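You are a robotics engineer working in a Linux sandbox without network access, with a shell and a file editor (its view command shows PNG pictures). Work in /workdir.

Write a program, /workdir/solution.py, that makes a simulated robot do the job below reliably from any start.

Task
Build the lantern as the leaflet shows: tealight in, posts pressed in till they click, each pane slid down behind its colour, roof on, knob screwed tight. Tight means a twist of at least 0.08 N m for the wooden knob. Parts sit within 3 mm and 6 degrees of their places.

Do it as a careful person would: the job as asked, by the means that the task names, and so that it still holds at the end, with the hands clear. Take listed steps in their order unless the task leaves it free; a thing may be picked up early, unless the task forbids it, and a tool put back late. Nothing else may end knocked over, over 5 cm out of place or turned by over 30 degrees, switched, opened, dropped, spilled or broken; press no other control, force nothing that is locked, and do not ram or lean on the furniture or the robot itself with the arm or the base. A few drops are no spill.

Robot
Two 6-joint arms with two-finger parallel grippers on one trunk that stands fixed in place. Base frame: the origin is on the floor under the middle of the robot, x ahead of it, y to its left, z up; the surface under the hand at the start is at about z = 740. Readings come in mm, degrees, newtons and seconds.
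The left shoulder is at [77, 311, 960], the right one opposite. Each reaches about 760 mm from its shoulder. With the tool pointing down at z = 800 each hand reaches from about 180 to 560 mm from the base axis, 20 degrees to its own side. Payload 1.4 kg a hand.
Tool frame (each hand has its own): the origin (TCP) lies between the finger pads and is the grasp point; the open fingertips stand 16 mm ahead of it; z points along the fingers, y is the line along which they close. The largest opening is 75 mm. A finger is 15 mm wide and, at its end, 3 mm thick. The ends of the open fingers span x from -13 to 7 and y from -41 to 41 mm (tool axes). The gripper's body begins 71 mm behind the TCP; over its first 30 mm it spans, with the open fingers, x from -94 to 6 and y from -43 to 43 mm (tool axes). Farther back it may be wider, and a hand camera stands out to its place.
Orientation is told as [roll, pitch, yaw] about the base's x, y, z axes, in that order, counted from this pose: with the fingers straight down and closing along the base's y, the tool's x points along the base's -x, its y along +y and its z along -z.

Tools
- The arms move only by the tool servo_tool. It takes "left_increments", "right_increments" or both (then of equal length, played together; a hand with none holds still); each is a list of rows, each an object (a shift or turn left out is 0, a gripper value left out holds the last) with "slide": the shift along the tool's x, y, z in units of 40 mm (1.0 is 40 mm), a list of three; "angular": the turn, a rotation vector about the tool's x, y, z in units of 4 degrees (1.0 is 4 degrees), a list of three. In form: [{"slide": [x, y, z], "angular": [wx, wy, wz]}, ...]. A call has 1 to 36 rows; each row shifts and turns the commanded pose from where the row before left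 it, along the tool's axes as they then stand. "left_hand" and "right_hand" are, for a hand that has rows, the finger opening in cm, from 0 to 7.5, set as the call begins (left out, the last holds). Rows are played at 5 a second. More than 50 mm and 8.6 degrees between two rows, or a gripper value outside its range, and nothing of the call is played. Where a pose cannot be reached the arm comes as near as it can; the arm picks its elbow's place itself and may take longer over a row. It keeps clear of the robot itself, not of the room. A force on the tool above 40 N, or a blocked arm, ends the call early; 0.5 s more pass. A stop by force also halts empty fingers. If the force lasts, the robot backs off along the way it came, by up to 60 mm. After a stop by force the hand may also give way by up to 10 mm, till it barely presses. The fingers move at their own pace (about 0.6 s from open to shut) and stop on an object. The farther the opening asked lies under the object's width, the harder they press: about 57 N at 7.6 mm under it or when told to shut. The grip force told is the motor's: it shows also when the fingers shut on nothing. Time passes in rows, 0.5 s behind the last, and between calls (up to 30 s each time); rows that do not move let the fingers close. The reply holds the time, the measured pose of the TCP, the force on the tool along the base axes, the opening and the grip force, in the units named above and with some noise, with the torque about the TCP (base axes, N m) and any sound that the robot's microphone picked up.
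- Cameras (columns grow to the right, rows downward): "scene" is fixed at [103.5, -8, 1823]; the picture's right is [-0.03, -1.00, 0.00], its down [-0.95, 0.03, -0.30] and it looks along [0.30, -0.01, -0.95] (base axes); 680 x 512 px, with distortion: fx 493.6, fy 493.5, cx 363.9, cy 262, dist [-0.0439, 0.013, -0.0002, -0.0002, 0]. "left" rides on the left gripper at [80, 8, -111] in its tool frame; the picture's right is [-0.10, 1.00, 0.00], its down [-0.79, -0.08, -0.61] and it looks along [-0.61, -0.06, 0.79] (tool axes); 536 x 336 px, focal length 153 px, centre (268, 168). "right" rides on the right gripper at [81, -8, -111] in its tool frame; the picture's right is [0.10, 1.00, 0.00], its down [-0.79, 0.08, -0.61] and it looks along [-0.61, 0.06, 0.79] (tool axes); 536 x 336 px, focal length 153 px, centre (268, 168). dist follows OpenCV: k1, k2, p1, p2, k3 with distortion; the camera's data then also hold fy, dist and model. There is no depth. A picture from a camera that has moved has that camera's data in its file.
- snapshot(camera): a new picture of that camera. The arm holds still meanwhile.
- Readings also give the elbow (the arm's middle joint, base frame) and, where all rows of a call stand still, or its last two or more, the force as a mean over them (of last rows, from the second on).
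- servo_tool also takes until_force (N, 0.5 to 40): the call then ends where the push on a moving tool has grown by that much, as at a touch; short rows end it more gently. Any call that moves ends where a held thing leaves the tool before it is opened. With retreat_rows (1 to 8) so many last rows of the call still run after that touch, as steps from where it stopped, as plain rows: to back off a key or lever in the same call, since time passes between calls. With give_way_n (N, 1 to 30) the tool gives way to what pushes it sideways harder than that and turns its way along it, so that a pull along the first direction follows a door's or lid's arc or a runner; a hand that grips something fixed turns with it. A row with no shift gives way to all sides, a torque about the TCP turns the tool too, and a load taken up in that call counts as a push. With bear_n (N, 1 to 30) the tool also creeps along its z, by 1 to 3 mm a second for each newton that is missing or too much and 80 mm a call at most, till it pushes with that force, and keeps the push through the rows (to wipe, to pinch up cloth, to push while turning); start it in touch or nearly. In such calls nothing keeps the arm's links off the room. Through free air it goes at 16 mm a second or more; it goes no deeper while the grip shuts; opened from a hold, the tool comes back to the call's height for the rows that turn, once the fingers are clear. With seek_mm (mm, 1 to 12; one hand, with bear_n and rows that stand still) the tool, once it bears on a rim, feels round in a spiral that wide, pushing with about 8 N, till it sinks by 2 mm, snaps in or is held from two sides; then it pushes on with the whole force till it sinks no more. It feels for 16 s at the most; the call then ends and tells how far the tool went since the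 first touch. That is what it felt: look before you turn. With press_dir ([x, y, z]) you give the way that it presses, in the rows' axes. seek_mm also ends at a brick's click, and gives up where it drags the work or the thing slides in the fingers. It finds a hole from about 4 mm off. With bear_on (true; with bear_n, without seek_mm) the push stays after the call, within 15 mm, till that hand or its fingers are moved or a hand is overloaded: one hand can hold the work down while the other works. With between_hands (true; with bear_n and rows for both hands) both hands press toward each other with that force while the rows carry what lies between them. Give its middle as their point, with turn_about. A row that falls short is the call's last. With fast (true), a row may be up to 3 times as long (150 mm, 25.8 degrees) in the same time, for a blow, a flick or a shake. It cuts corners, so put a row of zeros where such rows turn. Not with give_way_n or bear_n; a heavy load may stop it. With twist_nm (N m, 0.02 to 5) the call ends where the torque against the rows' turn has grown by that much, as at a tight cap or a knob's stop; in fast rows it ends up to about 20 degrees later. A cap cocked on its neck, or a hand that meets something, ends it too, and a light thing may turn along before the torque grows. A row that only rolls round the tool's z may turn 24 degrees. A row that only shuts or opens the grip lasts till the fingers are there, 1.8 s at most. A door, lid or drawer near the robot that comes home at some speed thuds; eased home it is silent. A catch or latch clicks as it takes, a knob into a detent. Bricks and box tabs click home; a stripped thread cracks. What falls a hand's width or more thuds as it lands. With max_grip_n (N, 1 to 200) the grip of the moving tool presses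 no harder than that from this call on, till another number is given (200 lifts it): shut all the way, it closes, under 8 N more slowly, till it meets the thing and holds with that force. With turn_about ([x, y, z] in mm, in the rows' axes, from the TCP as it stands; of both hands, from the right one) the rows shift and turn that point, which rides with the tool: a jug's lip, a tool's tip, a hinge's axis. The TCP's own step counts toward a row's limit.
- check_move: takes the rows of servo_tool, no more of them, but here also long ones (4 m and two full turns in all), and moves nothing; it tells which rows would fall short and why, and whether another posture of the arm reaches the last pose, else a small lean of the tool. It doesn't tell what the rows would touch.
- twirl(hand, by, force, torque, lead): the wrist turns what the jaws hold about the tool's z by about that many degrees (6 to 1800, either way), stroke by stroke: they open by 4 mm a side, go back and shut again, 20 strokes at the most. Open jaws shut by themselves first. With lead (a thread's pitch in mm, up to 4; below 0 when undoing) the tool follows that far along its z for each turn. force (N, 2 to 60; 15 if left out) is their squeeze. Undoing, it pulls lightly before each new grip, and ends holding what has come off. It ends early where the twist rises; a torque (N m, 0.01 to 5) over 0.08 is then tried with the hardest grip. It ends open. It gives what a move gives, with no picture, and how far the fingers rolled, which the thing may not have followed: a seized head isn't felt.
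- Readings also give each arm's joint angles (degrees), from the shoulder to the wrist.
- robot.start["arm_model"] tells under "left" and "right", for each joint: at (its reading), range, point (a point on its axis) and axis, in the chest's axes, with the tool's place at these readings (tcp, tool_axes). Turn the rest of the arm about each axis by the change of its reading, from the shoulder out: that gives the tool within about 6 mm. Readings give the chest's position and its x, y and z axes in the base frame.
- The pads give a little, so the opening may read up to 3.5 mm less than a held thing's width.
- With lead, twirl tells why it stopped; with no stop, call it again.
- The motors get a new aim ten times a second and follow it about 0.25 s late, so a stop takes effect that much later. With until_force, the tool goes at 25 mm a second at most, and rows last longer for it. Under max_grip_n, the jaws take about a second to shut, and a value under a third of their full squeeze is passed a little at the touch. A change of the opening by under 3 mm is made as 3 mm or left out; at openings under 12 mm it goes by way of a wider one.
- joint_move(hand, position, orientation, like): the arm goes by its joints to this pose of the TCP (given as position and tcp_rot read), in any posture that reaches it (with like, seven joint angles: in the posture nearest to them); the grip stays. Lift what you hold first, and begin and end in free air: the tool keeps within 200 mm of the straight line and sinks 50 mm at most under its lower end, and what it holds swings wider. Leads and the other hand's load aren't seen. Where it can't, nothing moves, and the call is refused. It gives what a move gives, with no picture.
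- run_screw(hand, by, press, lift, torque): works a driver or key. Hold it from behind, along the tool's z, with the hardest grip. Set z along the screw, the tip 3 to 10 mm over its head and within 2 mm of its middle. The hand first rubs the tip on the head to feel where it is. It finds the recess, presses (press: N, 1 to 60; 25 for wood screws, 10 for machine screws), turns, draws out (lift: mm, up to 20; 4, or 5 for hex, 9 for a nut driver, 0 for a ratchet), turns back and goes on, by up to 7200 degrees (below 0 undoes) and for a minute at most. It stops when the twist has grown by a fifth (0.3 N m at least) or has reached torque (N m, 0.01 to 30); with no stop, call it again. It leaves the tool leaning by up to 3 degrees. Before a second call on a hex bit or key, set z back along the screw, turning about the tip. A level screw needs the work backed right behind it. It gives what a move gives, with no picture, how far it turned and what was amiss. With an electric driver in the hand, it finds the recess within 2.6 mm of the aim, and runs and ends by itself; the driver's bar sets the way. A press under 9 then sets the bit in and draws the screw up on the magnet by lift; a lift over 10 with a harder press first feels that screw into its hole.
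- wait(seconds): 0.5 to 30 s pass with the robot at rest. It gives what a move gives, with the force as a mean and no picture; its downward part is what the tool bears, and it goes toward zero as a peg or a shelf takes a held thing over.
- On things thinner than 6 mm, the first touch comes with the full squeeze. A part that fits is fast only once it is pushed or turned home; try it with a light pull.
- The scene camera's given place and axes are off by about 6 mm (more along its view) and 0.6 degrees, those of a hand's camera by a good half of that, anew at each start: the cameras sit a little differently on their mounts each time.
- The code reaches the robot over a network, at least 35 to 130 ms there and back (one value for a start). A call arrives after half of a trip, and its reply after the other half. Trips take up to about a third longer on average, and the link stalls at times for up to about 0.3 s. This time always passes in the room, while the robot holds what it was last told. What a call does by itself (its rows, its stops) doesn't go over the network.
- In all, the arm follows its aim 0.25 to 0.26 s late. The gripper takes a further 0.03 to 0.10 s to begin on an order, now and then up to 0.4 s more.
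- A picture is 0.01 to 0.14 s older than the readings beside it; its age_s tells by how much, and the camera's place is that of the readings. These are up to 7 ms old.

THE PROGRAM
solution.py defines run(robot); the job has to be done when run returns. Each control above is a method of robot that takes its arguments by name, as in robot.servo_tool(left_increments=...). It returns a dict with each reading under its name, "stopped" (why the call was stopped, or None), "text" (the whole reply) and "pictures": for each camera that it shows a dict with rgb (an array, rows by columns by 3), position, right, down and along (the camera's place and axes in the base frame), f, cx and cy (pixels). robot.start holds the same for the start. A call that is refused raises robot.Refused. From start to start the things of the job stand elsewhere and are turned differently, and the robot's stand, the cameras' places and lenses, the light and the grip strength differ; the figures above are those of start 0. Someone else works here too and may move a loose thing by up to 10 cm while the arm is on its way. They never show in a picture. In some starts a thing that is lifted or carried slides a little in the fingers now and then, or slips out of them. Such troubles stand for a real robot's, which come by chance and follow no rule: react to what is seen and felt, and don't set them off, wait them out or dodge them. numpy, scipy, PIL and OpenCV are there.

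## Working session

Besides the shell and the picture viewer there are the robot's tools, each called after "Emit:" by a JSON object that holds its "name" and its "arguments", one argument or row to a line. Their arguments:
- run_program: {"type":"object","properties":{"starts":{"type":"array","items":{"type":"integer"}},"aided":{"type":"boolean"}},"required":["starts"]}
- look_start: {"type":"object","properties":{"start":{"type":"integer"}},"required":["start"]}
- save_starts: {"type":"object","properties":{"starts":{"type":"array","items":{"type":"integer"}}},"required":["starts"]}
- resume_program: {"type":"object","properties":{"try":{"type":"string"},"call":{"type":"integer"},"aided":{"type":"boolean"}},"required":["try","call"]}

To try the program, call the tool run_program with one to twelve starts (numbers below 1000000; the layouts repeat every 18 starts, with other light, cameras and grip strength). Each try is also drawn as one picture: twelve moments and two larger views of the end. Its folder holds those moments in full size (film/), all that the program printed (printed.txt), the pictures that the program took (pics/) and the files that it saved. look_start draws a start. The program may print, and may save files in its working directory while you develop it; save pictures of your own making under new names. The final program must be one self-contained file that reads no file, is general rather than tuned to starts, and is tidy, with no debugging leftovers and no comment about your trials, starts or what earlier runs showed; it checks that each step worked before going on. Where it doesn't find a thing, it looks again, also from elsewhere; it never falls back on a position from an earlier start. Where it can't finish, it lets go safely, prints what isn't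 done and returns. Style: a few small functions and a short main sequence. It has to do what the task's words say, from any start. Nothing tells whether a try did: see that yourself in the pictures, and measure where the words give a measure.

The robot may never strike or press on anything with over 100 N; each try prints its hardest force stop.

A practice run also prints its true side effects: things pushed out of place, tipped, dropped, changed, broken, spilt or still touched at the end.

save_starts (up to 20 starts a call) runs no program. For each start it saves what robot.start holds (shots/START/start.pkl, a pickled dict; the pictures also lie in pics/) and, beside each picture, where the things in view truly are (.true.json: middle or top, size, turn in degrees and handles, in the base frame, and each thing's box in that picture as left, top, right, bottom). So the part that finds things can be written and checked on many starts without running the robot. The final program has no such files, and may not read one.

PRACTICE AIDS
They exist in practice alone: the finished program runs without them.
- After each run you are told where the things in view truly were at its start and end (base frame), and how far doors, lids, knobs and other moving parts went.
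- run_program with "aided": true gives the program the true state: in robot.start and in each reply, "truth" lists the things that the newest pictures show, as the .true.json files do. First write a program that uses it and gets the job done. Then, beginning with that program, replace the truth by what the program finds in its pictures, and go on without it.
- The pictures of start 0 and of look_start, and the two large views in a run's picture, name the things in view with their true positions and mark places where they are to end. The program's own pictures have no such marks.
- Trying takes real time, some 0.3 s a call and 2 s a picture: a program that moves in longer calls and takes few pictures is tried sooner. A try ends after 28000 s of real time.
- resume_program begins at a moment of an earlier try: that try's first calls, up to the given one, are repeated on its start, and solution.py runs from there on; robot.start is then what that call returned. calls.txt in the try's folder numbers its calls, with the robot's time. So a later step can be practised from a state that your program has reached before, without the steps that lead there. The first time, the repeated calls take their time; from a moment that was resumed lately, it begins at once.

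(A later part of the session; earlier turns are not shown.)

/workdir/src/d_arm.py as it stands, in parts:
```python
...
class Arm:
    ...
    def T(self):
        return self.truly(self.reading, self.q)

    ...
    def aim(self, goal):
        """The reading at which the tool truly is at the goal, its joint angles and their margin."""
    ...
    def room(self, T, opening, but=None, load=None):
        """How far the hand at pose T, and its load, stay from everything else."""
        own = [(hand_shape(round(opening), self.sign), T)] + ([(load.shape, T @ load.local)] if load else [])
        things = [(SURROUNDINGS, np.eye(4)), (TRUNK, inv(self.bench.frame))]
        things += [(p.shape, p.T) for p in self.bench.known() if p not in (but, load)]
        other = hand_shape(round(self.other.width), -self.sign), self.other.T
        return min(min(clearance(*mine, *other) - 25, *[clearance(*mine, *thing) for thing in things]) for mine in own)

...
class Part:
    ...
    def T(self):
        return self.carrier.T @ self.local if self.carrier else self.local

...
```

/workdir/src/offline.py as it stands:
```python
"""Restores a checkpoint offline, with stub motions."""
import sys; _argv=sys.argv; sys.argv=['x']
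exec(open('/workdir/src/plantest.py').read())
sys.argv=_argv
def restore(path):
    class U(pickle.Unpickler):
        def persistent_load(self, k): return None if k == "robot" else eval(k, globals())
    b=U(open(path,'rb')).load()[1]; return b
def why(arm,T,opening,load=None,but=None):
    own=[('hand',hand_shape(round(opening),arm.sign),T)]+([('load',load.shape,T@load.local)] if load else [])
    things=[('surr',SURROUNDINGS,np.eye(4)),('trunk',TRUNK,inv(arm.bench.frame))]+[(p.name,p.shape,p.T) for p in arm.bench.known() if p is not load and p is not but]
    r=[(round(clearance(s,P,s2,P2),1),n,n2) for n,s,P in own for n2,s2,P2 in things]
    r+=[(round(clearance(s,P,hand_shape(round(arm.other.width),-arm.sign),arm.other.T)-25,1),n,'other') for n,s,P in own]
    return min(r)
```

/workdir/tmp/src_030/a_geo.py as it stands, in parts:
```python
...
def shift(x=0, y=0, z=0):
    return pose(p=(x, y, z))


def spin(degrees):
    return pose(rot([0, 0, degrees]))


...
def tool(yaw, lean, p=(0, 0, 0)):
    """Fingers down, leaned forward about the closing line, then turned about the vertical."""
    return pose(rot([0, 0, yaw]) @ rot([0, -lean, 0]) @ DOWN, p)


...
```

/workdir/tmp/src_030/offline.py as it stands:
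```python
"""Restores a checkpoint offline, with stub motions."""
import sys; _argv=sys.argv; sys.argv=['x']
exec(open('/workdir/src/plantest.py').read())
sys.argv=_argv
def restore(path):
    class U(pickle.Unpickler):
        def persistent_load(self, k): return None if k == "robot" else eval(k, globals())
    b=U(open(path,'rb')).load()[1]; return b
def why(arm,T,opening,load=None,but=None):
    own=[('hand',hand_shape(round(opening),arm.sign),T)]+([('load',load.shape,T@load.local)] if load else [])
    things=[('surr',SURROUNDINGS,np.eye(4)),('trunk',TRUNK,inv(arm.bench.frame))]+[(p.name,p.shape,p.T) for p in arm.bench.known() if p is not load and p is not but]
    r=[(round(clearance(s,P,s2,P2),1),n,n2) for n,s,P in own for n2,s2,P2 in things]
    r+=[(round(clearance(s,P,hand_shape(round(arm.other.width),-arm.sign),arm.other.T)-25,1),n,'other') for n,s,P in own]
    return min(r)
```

Emit:
{"name": "run_program", "arguments": {
  "starts": [20,24,26,29,30,31,32,33,34,35,37,40],
  "aided": true
}}

```text
start 20: the program ran to its end; ended at 935 s after 602 calls; force stops 0; side effects: none; picture: runs/034_start20/film.png
truly, at the start (base frame, mm): beeswax tealight middle [510.0, -380.0, 756.0], turned -113.0 degrees; red glass pane middle [442.0, -265.0, 798.0], turned -90.0 degrees; blue glass pane middle [542.0, -150.0, 798.0], turned -90.0 degrees; yellow glass pane middle [442.0, -155.0, 798.0], turned -90.0 degrees; green glass pane middle [542.0, -260.0, 798.0], turned -90.0 degrees; lantern roof middle [434.0, 234.0, 777.0], turned -61.0 degrees; grooved lantern post middle [553.0, 325.0, 807.0], turned -90.0 degrees; grooved lantern post middle [553.0, 265.0, 807.0], turned -90.0 degrees; grooved lantern post middle [553.0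, 205.0, 807.0], turned -90.0 degrees; grooved lantern post middle [553.0, 145.0, 807.0], turned -90.0 degrees; wooden knob middle [505.0, 380.0, 766.0], turned -90.0 degrees; purple moon cloth middle [418.0, 605.0, 763.0], its own corners [[350.0, 643.0, 740.0], [337.0, 532.0, 741.0], [557.0, 514.0, 740.0], [476.0, 714.0, 740.0]], 38% lying open
truly, at the end (base frame, mm): red glass pane middle [443.0, 9.0, 818.0], turned -90.0 degrees; blue glass pane middle [488.0, -35.0, 818.0], turned -180.0 degrees; green glass pane middle [487.0, 53.0, 818.0], turned -180.0 degrees; lantern roof middle [488.0, 9.0, 891.0], turned -89.0 degrees; grooved lantern post middle [443.0, 53.0, 814.0], turned -90.0 degrees; grooved lantern post middle [444.0, -35.0, 814.0], turned -90.0 degrees; grooved lantern post middle [531.0, 53.0, 814.0], turned -90.0 degrees; grooved lantern post middle [532.0, -35.0, 814.0], turned -90.0 degrees; wooden knob middle [488.0, 9.0, 927.0], turned -60.0 degrees; slate lantern base middle [488.0, 9.0, 759.0], turned -90.0 degrees; lantern board middle [487.0, 9.0, 752.0], turned -90.0 degrees; lantern leaflet middle [724.0, 57.0, 873.0], turned -92.0 degrees
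   fingers l 40 -> 40.2 0.1
[596 926s]     look l 144 0.87 jump [ 0.4 -0.2 -0.3  0.   0.1  0.1] base [1.3 0.6 0.4]
[599 929s]     look l 145 0.94 jump [ 0.3  0.  -0.1  0.   0.   0. ] base [1.3 0.6 0.4]
[600 929s]     look r 146 0.77 jump [-0.   0.1 -0.  -0.   0.   0. ] base [ 1.1 -0.6  0.1]
[600 929s]      at_home knob [145, 146] 0.68 () moved [ 0.4  0.6  0.3  0.1  0.2 -0.1] | est [  1.5  -0.  158.1] true [  3.  -1. 158.] tilt 0
The lantern is built.
[600 929s]     swing lack 0.96 2 [ -2.8  23.1 190. ]
[601 931s]     swing l [ -1.6  24.6 228.8] yaw 7 lean 40 lag [ 1.2  1.5 -1.2]
[602 934s]     swing l [-70.4 190.5 199.6] yaw -64 lean 55 lag [-0.4  0.6 -0.4]
[602 934s] END cpu 79 wall 2268

start 24: the program ran to its end; ended at 925 s after 615 calls; force stops 0; side effects: none; picture: runs/034_start24/film.png
truly, at the start (base frame, mm): beeswax tealight middle [570.0, -458.0, 747.0], turned 67.0 degrees; red glass pane middle [442.0, -265.0, 798.0], turned -90.0 degrees; blue glass pane middle [542.0, -150.0, 798.0], turned -90.0 degrees; yellow glass pane middle [442.0, -155.0, 798.0], turned -90.0 degrees; green glass pane middle [542.0, -260.0, 798.0], turned -90.0 degrees; lantern roof middle [449.0, 230.0, 777.0], turned -82.0 degrees; grooved lantern post middle [553.0, 325.0, 807.0], turned -90.0 degrees; grooved lantern post middle [553.0, 265.0, 807.0], turned -90.0 degrees; grooved lantern post middle [553.0, 205.0, 807.0], turned -90.0 degrees; grooved lantern post middle [553.0, 145.0, 807.0], turned -90.0 degrees; wooden knob middle [487.0, 395.0, 762.0], turned 161.0 degrees; purple moon cloth middle [418.0, 605.0, 763.0], its own corners [[350.0, 643.0, 740.0], [337.0, 532.0, 741.0], [557.0, 514.0, 740.0], [476.0, 714.0, 740.0]],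 38% lying open
truly, at the end (base frame, mm): red glass pane middle [443.0, 9.0, 818.0], turned -90.0 degrees; blue glass pane middle [488.0, -35.0, 818.0], turned -180.0 degrees; lantern roof middle [487.0, 9.0, 891.0], turned -89.0 degrees; grooved lantern post middle [443.0, 53.0, 814.0], turned -90.0 degrees; grooved lantern post middle [443.0, -35.0, 814.0], turned -90.0 degrees; grooved lantern post middle [531.0, -35.0, 814.0], turned -90.0 degrees; wooden knob middle [487.0, 9.0, 927.0], turned -161.0 degrees; slate lantern base middle [487.0, 9.0, 759.0], turned -90.0 degrees; lantern board middle [486.0, 9.0, 752.0], turned -90.0 degrees; lantern leaflet middle [716.0, 85.0, 873.0], turned -91.0 degrees
ump [-0.1  0.3  0.2 -0.1  0.   0. ] base [0.4 0.1 0. ]
[610 905s]    spot knob 155 True [ 68.4 303.2  -7.1 -61.6  74.2  61.3] [32.  32.1 33.5 45.7 34.7 34.3 60.3 28.7]
[611 908s]     swing l [ 70.1 316.7  34. ] yaw 0 lean 25 lag [-0.6  0.6  0.9]
[612 908s]     look l 156 0.88 jump [ 0.6  0.4  0.4  0.  -0.  -0. ] base [0.2 0.1 0. ]
[612 908s]    spot knob 156 True [ 44.1 147.4  -6.3   6.6  90.7  -6.4] [35.1 50.1 50.6 45.9 39.5 43.4 31. ]
[612 908s]   plan knob inf  cpu 82
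no grip takes the knob to its place; trying again
Stopped, as the knob could not be fitted. Not fitted: knob.
[615 925s]     swing l [-70.3 191.1 198.4] yaw -64 lean 56 lag [-0.2  0.7 -1.5]
[615 925s] END cpu 93 wall 2114

start 26: the program ran to its end; ended at 875 s after 612 calls; force stops 0; side effects: none; picture: runs/034_start26/film.png
truly, at the start (base frame, mm): beeswax tealight middle [525.0, -355.0, 756.0], turned -90.0 degrees; red glass pane middle [442.0, -265.0, 798.0], turned -90.0 degrees; blue glass pane middle [542.0, -150.0, 798.0], turned -90.0 degrees; yellow glass pane middle [442.0, -155.0, 798.0], turned -90.0 degrees; green glass pane middle [542.0, -260.0, 798.0], turned -90.0 degrees; lantern roof middle [449.0, 230.0, 777.0], turned -82.0 degrees; grooved lantern post middle [553.0, 325.0, 807.0], turned -90.0 degrees; grooved lantern post middle [553.0, 265.0, 807.0], turned -90.0 degrees; grooved lantern post middle [553.0, 205.0, 807.0], turned -90.0 degrees; grooved lantern post middle [553.0, 145.0, 807.0], turned -90.0 degrees; wooden knob middle [505.0, 380.0, 766.0], turned -90.0 degrees; purple moon cloth middle [418.0, 605.0, 763.0], its own corners [[350.0, 643.0, 740.0], [337.0, 532.0, 741.0], [557.0, 514.0, 740.0], [476.0, 714.0, 740.0]], 38% lying open
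truly, at the end (base frame, mm): red glass pane middle [444.0, 8.0, 818.0], turned -90.0 degrees; blue glass pane middle [487.0, -37.0, 818.0], turned -180.0 degrees; lantern roof middle [488.0, 8.0, 891.0], turned -89.0 degrees; grooved lantern post middle [443.0, 52.0, 814.0], turned -89.0 degrees; grooved lantern post middle [444.0, -36.0, 814.0], turned -89.0 degrees; grooved lantern post middle [532.0, -36.0, 814.0], turned -89.0 degrees; wooden knob middle [488.0, 8.0, 927.0], turned -44.0 degrees; slate lantern base middle [488.0, 8.0, 759.0], turned -90.0 degrees; lantern board middle [487.0, 9.0, 752.0], turned -90.0 degrees; lantern leaflet middle [713.0, 17.0, 873.0], turned -91.0 degrees
gers l 40 -> 39.8 0.0
[606 867s]     look l 144 0.92 jump [ 0.4 -0.2 -0.4  0.1  0.1  0.1] base [ 1.2 -1.6 -0.1]
[609 869s]     look l 145 0.97 jump [ 0.1  0.2 -0.  -0.   0.  -0. ] base [ 1.2 -1.6 -0.1]
[610 869s]     look r 146 0.74 jump [-0.   0.2  0.1 -0.  -0.   0. ] base [ 1.  -1.8  0. ]
[610 869s]      at_home knob [145, 146] 0.82 () moved [-0.2  0.3 -0.1 -0.6  0.3 -0.8] | est [  0.8  -1.5 157.7] true [  3.  -2. 158.] tilt 0
The lantern is built.
[610 869s]     swing lack 0.82 2 [ -2.3  28.3 192. ]
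[611 871s]     swing l [ -1.6  29.8 230.7] yaw 6 lean 39 lag [ 0.7  1.5 -1.3]
[612 875s]     swing l [-70.2 190.7 198.8] yaw -64 lean 55 lag [-0.2  0.9 -1.2]
[612 875s] END cpu 52 wall 2155

start 29: the program ran to its end; ended at 410 s after 364 calls; force stops 0; side effects: none; picture: runs/034_start29/film.png
truly, at the start (base frame, mm): beeswax tealight middle [567.0, -467.0, 747.0], turned -112.0 degrees; red glass pane middle [442.0, -265.0, 798.0], turned -90.0 degrees; blue glass pane middle [542.0, -150.0, 798.0], turned -90.0 degrees; yellow glass pane middle [442.0, -155.0, 798.0], turned -90.0 degrees; green glass pane middle [542.0, -260.0, 798.0], turned -90.0 degrees; lantern roof middle [449.0, 230.0, 777.0], turned -82.0 degrees; grooved lantern post middle [553.0, 325.0, 807.0], turned -90.0 degrees; grooved lantern post middle [553.0, 265.0, 807.0], turned -90.0 degrees; grooved lantern post middle [553.0, 205.0, 807.0], turned -90.0 degrees; grooved lantern post middle [553.0, 145.0, 807.0], turned -90.0 degrees; wooden knob middle [496.0, 343.0, 762.0], turned 116.0 degrees; purple moon cloth middle [418.0, 605.0, 763.0], its own corners [[350.0, 643.0, 740.0], [337.0, 532.0, 741.0], [557.0, 514.0, 740.0], [476.0, 714.0, 740.0]], 38% lying open
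truly, at the end (base frame, mm): red glass pane middle [442.0, 9.0, 818.0], turned -90.0 degrees; blue glass pane middle [485.0, -34.0, 818.0], turned -180.0 degrees; yellow glass pane middle [443.0, -155.0, 798.0], turned -90.0 degrees; green glass pane middle [486.0, 54.0, 818.0], turned -180.0 degrees; lantern roof middle [449.0, 230.0, 777.0], turned -82.0 degrees; grooved lantern post middle [442.0, 54.0, 814.0], turned -89.0 degrees; grooved lantern post middle [442.0, -34.0, 814.0], turned -89.0 degrees; grooved lantern post middle [530.0, 54.0, 814.0], turned -90.0 degrees; grooved lantern post middle [530.0, -34.0, 814.0], turned -90.0 degrees; wooden knob middle [497.0, 343.0, 762.0], turned 116.0 degrees; slate lantern base middle [486.0, 10.0, 759.0], turned -90.0 degrees; lantern board middle [485.0, 10.0, 752.0], turned -90.0 degrees; lantern leaflet middle [727.0, 56.0, 873.0], turned -91.0 degrees
   spot yellow pane 100 True [ -46.4 -165.   -19.8   -0.2    3.8   -0.2] [86.8 47.2 47.2 45.4 45.4 53.4 53.4]
[360 404s]     swing r [ -56.9 -168.2   93.5] yaw -0 lean 25 lag [ 2.3 -0.8 -1.4]
[361 404s]     look r 101 0.89 jump [-0.  -0.1 -0.2  0.   0.   0. ] base [0.3 0.8 0.1]
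[361 404s]    spot yellow pane 101 True [ -45.8 -164.6  -19.9    0.1    3.1    0.7] [77.6 28.4 28.4 29.1 29.1 43.9 43.9]
[361 404s]   plan yellow pane inf  cpu 49
no grip takes the yellow pane to its place; trying again
Stopped, as the yellow pane could not be fitted. Not fitted: yellow pane, roof, knob.
[364 410s]     swing r [ -69.3 -190.2  197.2] yaw 65 lean 56 lag [ 0.6 -0.2 -2.7]
[364 410s] END cpu 49 wall 943

start 30: the program ran to its end; ended at 609 s after 479 calls; force stops 0; side effects: none; picture: runs/034_start30/film.png
truly, at the start (base frame, mm): beeswax tealight middle [413.0, -453.0, 747.0], turned -86.0 degrees; red glass pane middle [442.0, -265.0, 798.0], turned -90.0 degrees; blue glass pane middle [542.0, -150.0, 798.0], turned -90.0 degrees; yellow glass pane middle [442.0, -155.0, 798.0], turned -90.0 degrees; green glass pane middle [542.0, -260.0, 798.0], turned -90.0 degrees; lantern roof middle [449.0, 230.0, 777.0], turned -82.0 degrees; grooved lantern post middle [553.0, 325.0, 807.0], turned -90.0 degrees; grooved lantern post middle [553.0, 265.0, 807.0], turned -90.0 degrees; grooved lantern post middle [553.0, 205.0, 807.0], turned -90.0 degrees; grooved lantern post middle [553.0, 145.0, 807.0], turned -90.0 degrees; wooden knob middle [493.0, 391.0, 762.0], turned 45.0 degrees; purple moon cloth middle [418.0, 605.0, 763.0], its own corners [[350.0, 643.0, 740.0], [337.0, 532.0, 741.0], [557.0, 514.0, 740.0], [476.0, 714.0, 740.0]], 38% lying open
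truly, at the end (base frame, mm): red glass pane middle [442.0, 10.0, 818.0], turned -90.0 degrees; blue glass pane middle [486.0, -34.0, 818.0], turned -180.0 degrees; green glass pane middle [487.0, 54.0, 818.0], turned -180.0 degrees; lantern roof middle [487.0, 9.0, 891.0], turned 0.0 degrees; grooved lantern post middle [442.0, 54.0, 814.0], turned -90.0 degrees; grooved lantern post middle [442.0, -34.0, 814.0], turned -90.0 degrees; grooved lantern post middle [530.0, 54.0, 814.0], turned -90.0 degrees; grooved lantern post middle [530.0, -34.0, 814.0], turned 180.0 degrees; wooden knob middle [430.0, 506.0, 753.0], turned -56.0 degrees; slate lantern base middle [486.0, 10.0, 759.0], turned -90.0 degrees; lantern board middle [486.0, 10.0, 752.0], turned -90.0 degrees; lantern leaflet middle [719.0, 85.0, 873.0], turned -91.0 degrees
3 [-56.5 500.7  38.2]
[473 587s]     swing lack 1.44 3 [-80.3 491.   40.2]
[474 592s]     swing l [-114.4  436.1   89.4] yaw 64 lean 32 lag [-2.8 -0.8 -0.3]
[475 593s]     swing l [-57.2 487.3  24.5] yaw 90 lean 55 lag [-2.6  0.2  0.8]
[476 593s]     look l 132 0.91 jump [-0.2 -0.   0.1 -0.   0.  -0. ] base [-0.9 -0.1 -0.7]
[476 593s]    spot knob 132 True [ -39.5  507.3  -16.1  117.6   18.7 -117.6] [57.4 58.5 56.7 39.5 58.8 56.4 57.4]
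[476 593s]   plan knob inf  cpu 99
no grip takes the knob to its place; trying again
Stopped, as the knob could not be fitted. Not fitted: knob.
[479 609s]     swing l [-70.5 191.4 198.8] yaw -64 lean 56 lag [-0.4  1.4 -1.2]
[479 609s] END cpu 105 wall 1449

start 31: the program ran to its end; ended at 846 s after 584 calls; force stops 0; side effects: none; picture: runs/034_start31/film.png
truly, at the start (base frame, mm): beeswax tealight middle [525.0, -355.0, 756.0], turned -90.0 degrees; red glass pane middle [442.0, -265.0, 798.0], turned -90.0 degrees; blue glass pane middle [542.0, -150.0, 798.0], turned -90.0 degrees; yellow glass pane middle [442.0, -155.0, 798.0], turned -90.0 degrees; green glass pane middle [542.0, -260.0, 798.0], turned -90.0 degrees; lantern roof middle [449.0, 230.0, 777.0], turned -82.0 degrees; grooved lantern post middle [553.0, 325.0, 807.0], turned -90.0 degrees; grooved lantern post middle [553.0, 265.0, 807.0], turned -90.0 degrees; grooved lantern post middle [553.0, 205.0, 807.0], turned -90.0 degrees; grooved lantern post middle [553.0, 145.0, 807.0], turned -90.0 degrees; wooden knob middle [505.0, 380.0, 766.0], turned -90.0 degrees; purple moon cloth middle [418.0, 605.0, 763.0], its own corners [[350.0, 643.0, 740.0], [337.0, 532.0, 741.0], [557.0, 514.0, 740.0], [476.0, 714.0, 740.0]], 38% lying open; slate lantern base middle [485.0, 10.0, 759.0], turned -90.0 degrees; lantern board middle [485.0, 10.0, 752.0], turned -90.0 degrees
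truly, at the end (base frame, mm): red glass pane middle [443.0, 9.0, 818.0], turned -90.0 degrees; blue glass pane middle [487.0, -35.0, 818.0], turned -180.0 degrees; lantern roof middle [487.0, 9.0, 891.0], turned -179.0 degrees; grooved lantern post middle [443.0, 54.0, 814.0], turned -90.0 degrees; grooved lantern post middle [443.0, -34.0, 814.0], turned -90.0 degrees; grooved lantern post middle [531.0, -34.0, 814.0], turned -90.0 degrees; wooden knob middle [487.0, 9.0, 927.0], turned -74.0 degrees; slate lantern base middle [487.0, 10.0, 759.0], turned -90.0 degrees; lantern board middle [486.0, 10.0, 752.0], turned -90.0 degrees; lantern leaflet middle [721.0, 62.0, 873.0], turned -91.0 degrees
gers l 40 -> 39.6 0.0
[578 838s]     look l 140 0.89 jump [ 0.7 -0.5 -0.6  0.1  0.1  0.1] base [ 0.4 -0.  -0.2]
[581 840s]     look l 141 0.96 jump [ 0.3 -0.3 -0.4  0.1  0.   0.1] base [ 0.4 -0.  -0.2]
[582 840s]     look r 142 0.75 jump [-0.   0.1  0.1 -0.  -0.   0. ] base [ 0.5 -0.7 -0.2]
[582 840s]      at_home knob [141, 142] 0.68 () moved [ 0.8  1.2  0.2 -0.1  0.7  0. ] | est [  1.3   0.4 157.9] true [  2.  -1. 158.] tilt 0
The lantern is built.
[582 840s]     swing lack 0.71 2 [ -0.3  29.7 196. ]
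[583 842s]     swing l [ -1.1  29.2 235.1] yaw 4 lean 40 lag [-0.9 -0.5 -0.9]
[584 846s]     swing l [-70.4 189.8 199.1] yaw -64 lean 56 lag [-0.5 -0.1 -0.9]
[584 846s] END cpu 54 wall 2012

start 32: the program ran to its end; ended at 428 s after 385 calls; force stops 0; side effects: none; picture: runs/034_start32/film.png
truly, at the start (base frame, mm): beeswax tealight middle [542.0, -376.0, 756.0], turned 125.0 degrees; red glass pane middle [442.0, -265.0, 798.0], turned -90.0 degrees; blue glass pane middle [542.0, -150.0, 798.0], turned -90.0 degrees; yellow glass pane middle [442.0, -155.0, 798.0], turned -90.0 degrees; green glass pane middle [542.0, -260.0, 798.0], turned -90.0 degrees; lantern roof middle [449.0, 230.0, 777.0], turned -82.0 degrees; grooved lantern post middle [553.0, 325.0, 807.0], turned -90.0 degrees; grooved lantern post middle [553.0, 265.0, 807.0], turned -90.0 degrees; grooved lantern post middle [553.0, 205.0, 807.0], turned -90.0 degrees; grooved lantern post middle [553.0, 145.0, 807.0], turned -90.0 degrees; wooden knob middle [498.0, 350.0, 762.0], turned -66.0 degrees; purple moon cloth middle [418.0, 605.0, 763.0], its own corners [[350.0, 643.0, 740.0], [337.0, 532.0, 741.0], [557.0, 514.0, 740.0], [476.0, 714.0, 740.0]], 38% lying open
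truly, at the end (base frame, mm): beeswax tealight middle [485.0, 10.0, 771.0], turned -136.0 degrees; red glass pane middle [442.0, 10.0, 818.0], turned -90.0 degrees; blue glass pane middle [485.0, -34.0, 818.0], turned -180.0 degrees; yellow glass pane middle [443.0, -155.0, 798.0], turned -90.0 degrees; green glass pane middle [485.0, 54.0, 818.0], turned -180.0 degrees; lantern roof middle [449.0, 230.0, 777.0], turned -82.0 degrees; grooved lantern post middle [442.0, 54.0, 814.0], turned -90.0 degrees; grooved lantern post middle [442.0, -34.0, 814.0], turned -90.0 degrees; grooved lantern post middle [530.0, 54.0, 814.0], turned -89.0 degrees; grooved lantern post middle [530.0, -34.0, 814.0], turned -90.0 degrees; slate lantern base middle [486.0, 10.0, 759.0], turned -90.0 degrees; lantern board middle [485.0, 10.0, 752.0], turned -90.0 degrees; lantern leaflet middle [712.0, 8.0, 873.0], turned -91.0 degrees
0.24 3 [ -66.8 -162.9   95.6]
[380 420s]     swing r [-116.7 -162.6  136.5] yaw 1 lean 31 lag [-1.   0.  -0.4]
[381 422s]     swing r [ -71.8 -163.5   82.9] yaw 0 lean 40 lag [-0.9  1.4  1.2]
[382 422s]     look r 105 0.69 jump [ 0.2 -0.   0.1 -0.   0.  -0. ] base [-0.4 -0.   0.2]
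[382 422s]    spot yellow pane 105 True [ -45.4 -164.7  -18.8   -0.1    3.    -0.4] [86.2 31.6 31.6 47.3 47.3 33.6 33.6]
[382 422s]   plan yellow pane inf  cpu 51
no grip takes the yellow pane to its place; trying again
Stopped, as the yellow pane could not be fitted. Not fitted: yellow pane, roof, knob.
[385 428s]     swing r [ -69.6 -188.2  200.5] yaw 65 lean 56 lag [0.4 1.6 0.5]
[385 428s] END cpu 51 wall 993

start 33: the program ran to its end; ended at 422 s after 375 calls; force stops 0; side effects: none; picture: runs/034_start33/film.png
truly, at the start (base frame, mm): beeswax tealight middle [438.0, -445.0, 747.0], turned -28.0 degrees; red glass pane middle [442.0, -265.0, 798.0], turned -90.0 degrees; blue glass pane middle [542.0, -150.0, 798.0], turned -90.0 degrees; yellow glass pane middle [442.0, -155.0, 798.0], turned -90.0 degrees; green glass pane middle [542.0, -260.0, 798.0], turned -90.0 degrees; lantern roof middle [447.0, 247.0, 777.0], turned 101.0 degrees; grooved lantern post middle [553.0, 325.0, 807.0], turned -90.0 degrees; grooved lantern post middle [553.0, 265.0, 807.0], turned -90.0 degrees; grooved lantern post middle [553.0, 205.0, 807.0], turned -90.0 degrees; grooved lantern post middle [553.0, 145.0, 807.0], turned -90.0 degrees; wooden knob middle [502.0, 437.0, 753.0], turned -177.0 degrees; purple moon cloth middle [418.0, 605.0, 763.0], its own corners [[350.0, 643.0, 740.0], [337.0, 532.0, 741.0], [557.0, 514.0, 740.0], [476.0, 714.0, 740.0]], 38% lying open
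truly, at the end (base frame, mm): red glass pane middle [442.0, 10.0, 818.0], turned -90.0 degrees; blue glass pane middle [486.0, -35.0, 818.0], turned 180.0 degrees; yellow glass pane middle [443.0, -155.0, 798.0], turned -90.0 degrees; green glass pane middle [486.0, 54.0, 818.0], turned -180.0 degrees; lantern roof middle [447.0, 247.0, 777.0], turned 101.0 degrees; grooved lantern post middle [442.0, 54.0, 814.0], turned -90.0 degrees; grooved lantern post middle [442.0, -34.0, 814.0], turned -90.0 degrees; grooved lantern post middle [530.0, 54.0, 814.0], turned -90.0 degrees; grooved lantern post middle [530.0, -34.0, 814.0], turned -90.0 degrees; wooden knob middle [502.0, 437.0, 753.0], turned -177.0 degrees; slate lantern base middle [486.0, 10.0, 759.0], turned -90.0 degrees; lantern board middle [485.0, 10.0, 752.0], turned -90.0 degrees; lantern leaflet middle [722.0, 31.0, 873.0], turned -90.0 degrees
 3 [ -71.2 -163.   104.8]
[370 414s]     swing r [-119.9 -163.9  143.7] yaw 0 lean 32 lag [-0.5 -1.  -0.9]
[371 416s]     swing r [ -75.2 -164.9   92.7] yaw -0 lean 40 lag [-0.   0.1  1.7]
[372 416s]     look r 105 0.74 jump [-0.1  0.2 -0.2 -0.1 -0.  -0. ] base [-0.2  0.1  0.1]
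[372 416s]    spot yellow pane 105 True [ -46.9 -165.1  -20.6    0.     3.4    2.7] [88.6 34.3 34.3 31.  31.  48.1 48.1]
[372 416s]   plan yellow pane inf  cpu 50
no grip takes the yellow pane to its place; trying again
Stopped, as the yellow pane could not be fitted. Not fitted: yellow pane, roof, knob.
[375 422s]     swing r [ -69.2 -189.8  200. ] yaw 65 lean 56 lag [ 0.9  0.2 -0. ]
[375 422s] END cpu 50 wall 981

start 34: the program ran to its end; ended at 424 s after 366 calls; force stops 0; side effects: none; picture: runs/034_start34/film.png
truly, at the start (base frame, mm): beeswax tealight middle [476.0, -462.0, 747.0], turned 174.0 degrees; red glass pane middle [442.0, -265.0, 798.0], turned -90.0 degrees; blue glass pane middle [542.0, -150.0, 798.0], turned -90.0 degrees; yellow glass pane middle [442.0, -155.0, 798.0], turned -90.0 degrees; green glass pane middle [542.0, -260.0, 798.0], turned -90.0 degrees; lantern roof middle [449.0, 230.0, 777.0], turned -82.0 degrees; grooved lantern post middle [553.0, 325.0, 807.0], turned -90.0 degrees; grooved lantern post middle [553.0, 265.0, 807.0], turned -90.0 degrees; grooved lantern post middle [553.0, 205.0, 807.0], turned -90.0 degrees; grooved lantern post middle [553.0, 145.0, 807.0], turned -90.0 degrees; wooden knob middle [505.0, 380.0, 766.0], turned -90.0 degrees; purple moon cloth middle [418.0, 605.0, 763.0], its own corners [[350.0, 643.0, 740.0], [337.0, 532.0, 741.0], [557.0, 514.0, 740.0], [476.0, 714.0, 740.0]], 38% lying open
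truly, at the end (base frame, mm): beeswax tealight middle [487.0, 9.0, 771.0], turned -147.0 degrees; red glass pane middle [442.0, 10.0, 818.0], turned -90.0 degrees; blue glass pane middle [485.0, -34.0, 818.0], turned 179.0 degrees; yellow glass pane middle [443.0, -155.0, 798.0], turned -90.0 degrees; green glass pane middle [486.0, 54.0, 818.0], turned 180.0 degrees; lantern roof middle [449.0, 230.0, 777.0], turned -82.0 degrees; grooved lantern post middle [442.0, 54.0, 814.0], turned -90.0 degrees; grooved lantern post middle [442.0, -34.0, 814.0], turned -90.0 degrees; grooved lantern post middle [530.0, 54.0, 814.0], turned -90.0 degrees; grooved lantern post middle [530.0, -34.0, 814.0], turned -180.0 degrees; wooden knob middle [505.0, 380.0, 766.0], turned -90.0 degrees; slate lantern base middle [486.0, 10.0, 759.0], turned -90.0 degrees; lantern board middle [485.0, 10.0, 752.0], turned -90.0 degrees; lantern leaflet middle [716.0, 0.0, 873.0], turned -88.0 degrees
 3 [ -65.4 -161.6   98.1]
[361 416s]     swing r [-115.5 -159.7  138.5] yaw 0 lean 31 lag [-1.4  1.  -0.2]
[362 418s]     swing r [ -70.4 -161.    83.9] yaw -0 lean 40 lag [-0.8  2.7 -0.3]
[363 418s]     look r 101 0.71 jump [ 0.2 -0.   0.1 -0.   0.  -0. ] base [-0.3  0.1 -0. ]
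[363 418s]    spot yellow pane 101 True [ -45.9 -165.3  -20.6   -0.1    3.1    3. ] [85.6 33.8 33.8 32.9 32.9 49.2 49.2]
[363 418s]   plan yellow pane inf  cpu 50
no grip takes the yellow pane to its place; trying again
Stopped, as the yellow pane could not be fitted. Not fitted: yellow pane, roof, knob.
[366 424s]     swing r [ -69.4 -188.9  199.4] yaw 65 lean 56 lag [ 0.6  1.  -0.7]
[366 424s] END cpu 50 wall 982

start 35: the program ran to its end; ended at 904 s after 617 calls; force stops 0; side effects: none; picture: runs/034_start35/film.png
truly, at the start (base frame, mm): beeswax tealight middle [534.0, -398.0, 754.0], turned -126.0 degrees; red glass pane middle [442.0, -265.0, 798.0], turned -90.0 degrees; blue glass pane middle [542.0, -150.0, 798.0], turned -90.0 degrees; yellow glass pane middle [442.0, -155.0, 798.0], turned -90.0 degrees; green glass pane middle [542.0, -260.0, 798.0], turned -90.0 degrees; lantern roof middle [449.0, 230.0, 777.0], turned -82.0 degrees; grooved lantern post middle [553.0, 325.0, 807.0], turned -90.0 degrees; grooved lantern post middle [553.0, 265.0, 807.0], turned -90.0 degrees; grooved lantern post middle [553.0, 205.0, 807.0], turned -90.0 degrees; grooved lantern post middle [553.0, 145.0, 807.0], turned -90.0 degrees; wooden knob middle [494.0, 429.0, 753.0], turned 33.0 degrees; purple moon cloth middle [418.0, 605.0, 763.0], its own corners [[350.0, 643.0, 740.0], [337.0, 532.0, 741.0], [557.0, 514.0, 740.0], [476.0, 714.0, 740.0]], 38% lying open
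truly, at the end (base frame, mm): red glass pane middle [443.0, 9.0, 818.0], turned -90.0 degrees; blue glass pane middle [487.0, -35.0, 818.0], turned -180.0 degrees; green glass pane middle [487.0, 54.0, 818.0], turned -180.0 degrees; lantern roof middle [487.0, 9.0, 891.0], turned -89.0 degrees; grooved lantern post middle [443.0, 53.0, 814.0], turned -91.0 degrees; grooved lantern post middle [443.0, -35.0, 814.0], turned -90.0 degrees; grooved lantern post middle [531.0, 53.0, 814.0], turned -90.0 degrees; grooved lantern post middle [531.0, -35.0, 814.0], turned -90.0 degrees; wooden knob middle [487.0, 9.0, 927.0], turned -166.0 degrees; slate lantern base middle [487.0, 9.0, 759.0], turned -90.0 degrees; lantern board middle [486.0, 10.0, 752.0], turned -90.0 degrees; lantern leaflet middle [718.0, 4.0, 873.0], turned -91.0 degrees
ers l 40 -> 39.9 0.1
[611 896s]     look l 148 0.93 jump [ 0.6  0.2 -0.2 -0.1  0.   0.1] base [ 0.7  0.2 -0.1]
[614 898s]     look l 149 0.91 jump [-0.1  0.1 -0.1 -0.  -0.  -0. ] base [ 0.7  0.2 -0.1]
[615 898s]     look r 150 0.73 jump [-0.   0.1  0.  -0.   0.   0. ] base [ 1.  -0.4 -0.1]
[615 898s]      at_home knob [149, 150] 0.71 () moved [ 0.6  1.2  0.9 -0.1  0.5  0.3] | est [  1.6   0.8 158.7] true [  2.  -1. 158.] tilt 0
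The lantern is built.
[615 898s]     swing lack 0.85 2 [ -5.1  27.3 190.4]
[616 900s]     swing l [ -5.6  27.5 229.8] yaw 16 lean 38 lag [-0.5  0.2 -0.6]
[617 904s]     swing l [-71.6 190.7 200.2] yaw -64 lean 55 lag [-1.7  0.7  0.3]
[617 904s] END cpu 71 wall 2053

start 37: the program ran to its end; ended at 424 s after 365 calls; force stops 0; side effects: none; picture: runs/034_start37/film.png
truly, at the start (base frame, mm): beeswax tealight middle [540.0, -383.0, 756.0], turned -108.0 degrees; red glass pane middle [442.0, -265.0, 798.0], turned -90.0 degrees; blue glass pane middle [542.0, -150.0, 798.0], turned -90.0 degrees; yellow glass pane middle [442.0, -155.0, 798.0], turned -90.0 degrees; green glass pane middle [542.0, -260.0, 798.0], turned -90.0 degrees; lantern roof middle [449.0, 230.0, 777.0], turned -82.0 degrees; grooved lantern post middle [553.0, 325.0, 807.0], turned -90.0 degrees; grooved lantern post middle [553.0, 265.0, 807.0], turned -90.0 degrees; grooved lantern post middle [553.0, 205.0, 807.0], turned -90.0 degrees; grooved lantern post middle [553.0, 145.0, 807.0], turned -90.0 degrees; wooden knob middle [496.0, 403.0, 762.0], turned 90.0 degrees; purple moon cloth middle [418.0, 605.0, 763.0], its own corners [[350.0, 643.0, 740.0], [337.0, 532.0, 741.0], [557.0, 514.0, 740.0], [476.0, 714.0, 740.0]], 38% lying open
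truly, at the end (base frame, mm): red glass pane middle [442.0, 9.0, 818.0], turned -90.0 degrees; blue glass pane middle [486.0, -35.0, 818.0], turned -180.0 degrees; yellow glass pane middle [443.0, -155.0, 798.0], turned -90.0 degrees; green glass pane middle [485.0, 53.0, 818.0], turned -180.0 degrees; lantern roof middle [449.0, 230.0, 777.0], turned -82.0 degrees; grooved lantern post middle [442.0, 53.0, 814.0], turned -90.0 degrees; grooved lantern post middle [442.0, -35.0, 814.0], turned -90.0 degrees; grooved lantern post middle [530.0, 54.0, 814.0], turned -90.0 degrees; grooved lantern post middle [530.0, -34.0, 814.0], turned -90.0 degrees; wooden knob middle [496.0, 403.0, 762.0], turned 90.0 degrees; slate lantern base middle [486.0, 10.0, 759.0], turned -90.0 degrees; lantern board middle [485.0, 10.0, 752.0], turned -90.0 degrees; lantern leaflet middle [711.0, 23.0, 873.0], turned -91.0 degrees
 3 [ -69.5 -161.8  102.6]
[360 415s]     swing r [-120.7 -158.8  144. ] yaw 1 lean 30 lag [-2.7  2.3  0.2]
[361 417s]     swing r [ -77.3 -160.8   89.5] yaw 0 lean 40 lag [-3.5  3.1  1. ]
[362 417s]     look r 101 0.73 jump [-0.  -0.2  0.   0.   0.   0. ] base [-0.1  0.4  0.2]
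[362 417s]    spot yellow pane 101 True [ -47.4 -163.9  -19.2   -0.     3.5   -4. ] [82.4 32.2 32.2 35.5 35.5 51.6 51.6]
[362 417s]   plan yellow pane inf  cpu 50
no grip takes the yellow pane to its place; trying again
Stopped, as the yellow pane could not be fitted. Not fitted: yellow pane, roof, knob.
[365 424s]     swing r [ -70.7 -188.1  199.3] yaw 65 lean 56 lag [-0.7  1.7 -0.6]
[365 424s] END cpu 50 wall 1021

start 40: the program ran to its end; ended at 882 s after 634 calls; force stops 0; side effects: none; picture: runs/034_start40/film.png
truly, at the start (base frame, mm): beeswax tealight middle [525.0, -355.0, 756.0], turned -90.0 degrees; red glass pane middle [442.0, -265.0, 798.0], turned -90.0 degrees; blue glass pane middle [542.0, -150.0, 798.0], turned -90.0 degrees; yellow glass pane middle [442.0, -155.0, 798.0], turned -90.0 degrees; green glass pane middle [542.0, -260.0, 798.0], turned -90.0 degrees; lantern roof middle [449.0, 230.0, 777.0], turned -82.0 degrees; grooved lantern post middle [553.0, 325.0, 807.0], turned -90.0 degrees; grooved lantern post middle [553.0, 265.0, 807.0], turned -90.0 degrees; grooved lantern post middle [553.0, 205.0, 807.0], turned -90.0 degrees; grooved lantern post middle [553.0, 145.0, 807.0], turned -90.0 degrees; wooden knob middle [493.0, 441.0, 753.0], turned 166.0 degrees; purple moon cloth middle [418.0, 605.0, 763.0], its own corners [[350.0, 643.0, 740.0], [337.0, 532.0, 741.0], [557.0, 514.0, 740.0], [476.0, 714.0, 740.0]], 38% lying open
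truly, at the end (base frame, mm): red glass pane middle [444.0, 8.0, 818.0], turned -90.0 degrees; blue glass pane middle [488.0, -36.0, 818.0], turned -180.0 degrees; lantern roof middle [488.0, 8.0, 891.0], turned -89.0 degrees; grooved lantern post middle [444.0, 52.0, 814.0], turned -90.0 degrees; grooved lantern post middle [444.0, -36.0, 814.0], turned -90.0 degrees; grooved lantern post middle [532.0, -36.0, 814.0], turned -90.0 degrees; wooden knob middle [488.0, 8.0, 927.0], turned 135.0 degrees; slate lantern base middle [488.0, 8.0, 759.0], turned -90.0 degrees; lantern board middle [487.0, 9.0, 752.0], turned -90.0 degrees; lantern leaflet middle [717.0, 48.0, 873.0], turned -89.0 degrees
gers l 40 -> 40.0 0.1
[628 874s]     look l 155 0.90 jump [ 0.5 -0.2 -0.5  0.1  0.1  0.1] base [ 1.5 -0.3 -0.1]
[631 876s]     look l 156 0.95 jump [ 0.6  0.1 -0.2 -0.   0.1  0.1] base [ 1.5 -0.3 -0.1]
[632 876s]     look r 157 0.72 jump [-0.1  0.1  0.1 -0.  -0.   0. ] base [ 1.3 -1.3 -0.2]
[632 876s]      at_home knob [156, 157] 0.74 () moved [ 0.3  0.8 -0.  -1.1  0.6  0.6] | est [  1.6  -0.5 157.8] true [  3.  -2. 158.] tilt 0
The lantern is built.
[632 876s]     swing lack 0.98 2 [ -2.7  23.9 190. ]
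[633 879s]     swing l [ -3.4  25.2 230.9] yaw 4 lean 41 lag [-0.7  1.3  1. ]
[634 882s]     swing l [-70.6 192.  200.2] yaw -64 lean 55 lag [-0.8  2.2  0.2]
[634 882s] END cpu 60 wall 2002
```

```bash
cd /workdir; cat > tmp/why.py <<'EOF'
exec(open('/workdir/src/offline.py').read())
for s in (29,32,33,34,37,20,26):
    d='/workdir/runs/034_start%d/'%s
    n=[l for l in open(d+'printed.txt') if '===== yellow' in l][0].split()[0][1:]
    b=restore(d+'cp_%s.pkl'%n); arm=b.right; p=[p for p in b.parts if 'yellow' in p.name][0]
    out=[]
    for lean,y,z in ((35,0,72),(43,6,72),(50,12,72),(50,0,80),(57,12,76),(63,14,80),(50,0,89)):
        g=tool(90,lean,(0,y,z)); r=[]
        for turn in (0,180):
            G=b.base.T@p.home@spin(turn)@g
            r.append('%d,%d|%.0f'%(arm.aim(shift(z=120)@G)[2],arm.aim(G)[2],arm.room(G,30,p)))
        out.append(' '.join(r))
    print(s,out)
EOF
python tmp/why.py; grep "plan .*pane" runs/034_start{20,26,31,35,40}/printed.txt | cut -c1-110
```

```text
29 ['-191,12|9 -327,-289|9', '-169,27|8 -345,-310|8', '-89,36|6 -359,-327|6', '-91,37|6 -374,-341|6', '22,39|3 -380,-351|3', '33,34|2 -397,-370|2', '-117,36|9 -378,-342|9']
32 ['-131,13|9 -308,-265|9', '-126,28|8 -329,-290|8', '-8,36|6 -346,-310|6', '-9,37|6 -363,-326|6', '22,38|3 -371,-338|3', '32,33|2 -390,-359|2', '-40,36|9 -367,-327|9']
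33 ['-173,28|9 -306,-264|9', '-154,38|8 -323,-285|8', '-98,44|6 -337,-302|6', '-106,43|6 -352,-316|6', '33,37|3 -358,-326|3', '32,32|2 -374,-345|2', '-134,43|9 -356,-317|9']
34 ['-163,16|9 -317,-277|9', '-141,29|8 -336,-299|8', '1,37|6 -351,-317|6', '0,39|6 -367,-332|6', '23,36|3 -374,-343|3', '30,30|2 -391,-362|2', '-29,37|9 -371,-333|9']
37 ['-182,15|9 -306,-265|9', '-157,28|8 -322,-284|8', '-133,37|6 -335,-301|6', '-138,38|6 -350,-315|6', '23,39|3 -355,-324|3', '33,34|2 -371,-342|2', '-145,37|9 -354,-316|9']
20 ['-148,27|9 -312,-269|9', '-82,37|8 -331,-293|8', '19,44|6 -347,-312|6', '19,43|6 -363,-327|6', '32,37|3 -371,-339|3', '32,32|2 -389,-359|2', '15,43|9 -367,-329|9']
26 ['-154,21|9 -323,-282|9', '-61,32|8 -344,-307|8', '11,40|6 -360,-327|6', '10,41|6 -376,-342|6', '27,36|3 -385,-354|3', '31,31|2 -403,-374|2', '3,40|9 -380,-343|9']
runs/034_start20/printed.txt:[206 230s]   plan red pane 1.3 yaw 90 lean 35 -> yaw 90 lean 35 cpu 21
runs/034_start20/printed.txt:[247 276s]   plan green pane 1.8 yaw 90 lean 35 -> yaw 0 lean 35 cpu 24
runs/034_start20/printed.txt:[287 323s]   plan blue pane 1.2 yaw 90 lean 35 -> yaw 0 lean 35 cpu 29
runs/034_start20/printed.txt:[327 371s]   plan yellow pane 2.9 yaw 90 lean 50 -> yaw 90 lean 50 cpu 34
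runs/034_start26/printed.txt:[209 221s]   plan red pane 1.2 yaw 90 lean 35 -> yaw 90 lean 35 cpu 21
runs/034_start26/printed.txt:[263 275s]   plan blue pane 2.3 yaw 90 lean 35 -> yaw 0 lean 35 cpu 26
runs/034_start26/printed.txt:[301 315s]   plan green pane 2.5 yaw 90 lean 35 -> yaw 0 lean 35 cpu 29
runs/034_start26/printed.txt:[339 360s]   plan yellow pane 3.5 yaw 90 lean 50 -> yaw 90 lean 50 cpu 33
runs/034_start31/printed.txt:[208 217s]   plan red pane 1.3 yaw 90 lean 35 -> yaw 90 lean 35 cpu 23
runs/034_start31/printed.txt:[246 257s]   plan green pane 1.8 yaw 90 lean 35 -> yaw 0 lean 35 cpu 26
runs/034_start31/printed.txt:[285 301s]   plan blue pane 1.2 yaw 90 lean 35 -> yaw 0 lean 35 cpu 30
runs/034_start31/printed.txt:[327 347s]   plan yellow pane 2.9 yaw 90 lean 50 -> yaw 90 lean 50 cpu 35
runs/034_start35/printed.txt:[212 223s]   plan red pane 1.3 yaw 90 lean 35 -> yaw 90 lean 35 cpu 22
runs/034_start35/printed.txt:[253 266s]   plan green pane 2.1 yaw 90 lean 35 -> yaw 0 lean 35 cpu 25
runs/034_start35/printed.txt:[294 314s]   plan blue pane 1.2 yaw 90 lean 35 -> yaw 0 lean 35 cpu 31
runs/034_start35/printed.txt:[333 359s]   plan yellow pane 3.0 yaw 90 lean 50 -> yaw 90 lean 50 cpu 35
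runs/034_start40/printed.txt:[212 224s]   plan red pane 1.2 yaw 90 lean 35 -> yaw 90 lean 35 cpu 23
runs/034_start40/printed.txt:[251 266s]   plan green pane 2.0 yaw 90 lean 43 -> yaw 0 lean 43 cpu 26
runs/034_start40/printed.txt:[291 313s]   plan blue pane 1.2 yaw 90 lean 35 -> yaw -0 lean 35 cpu 32
runs/034_start40/printed.txt:[328 356s]   plan yellow pane 3.0 yaw 90 lean 50 -> yaw 90 lean 50 cpu 37
```

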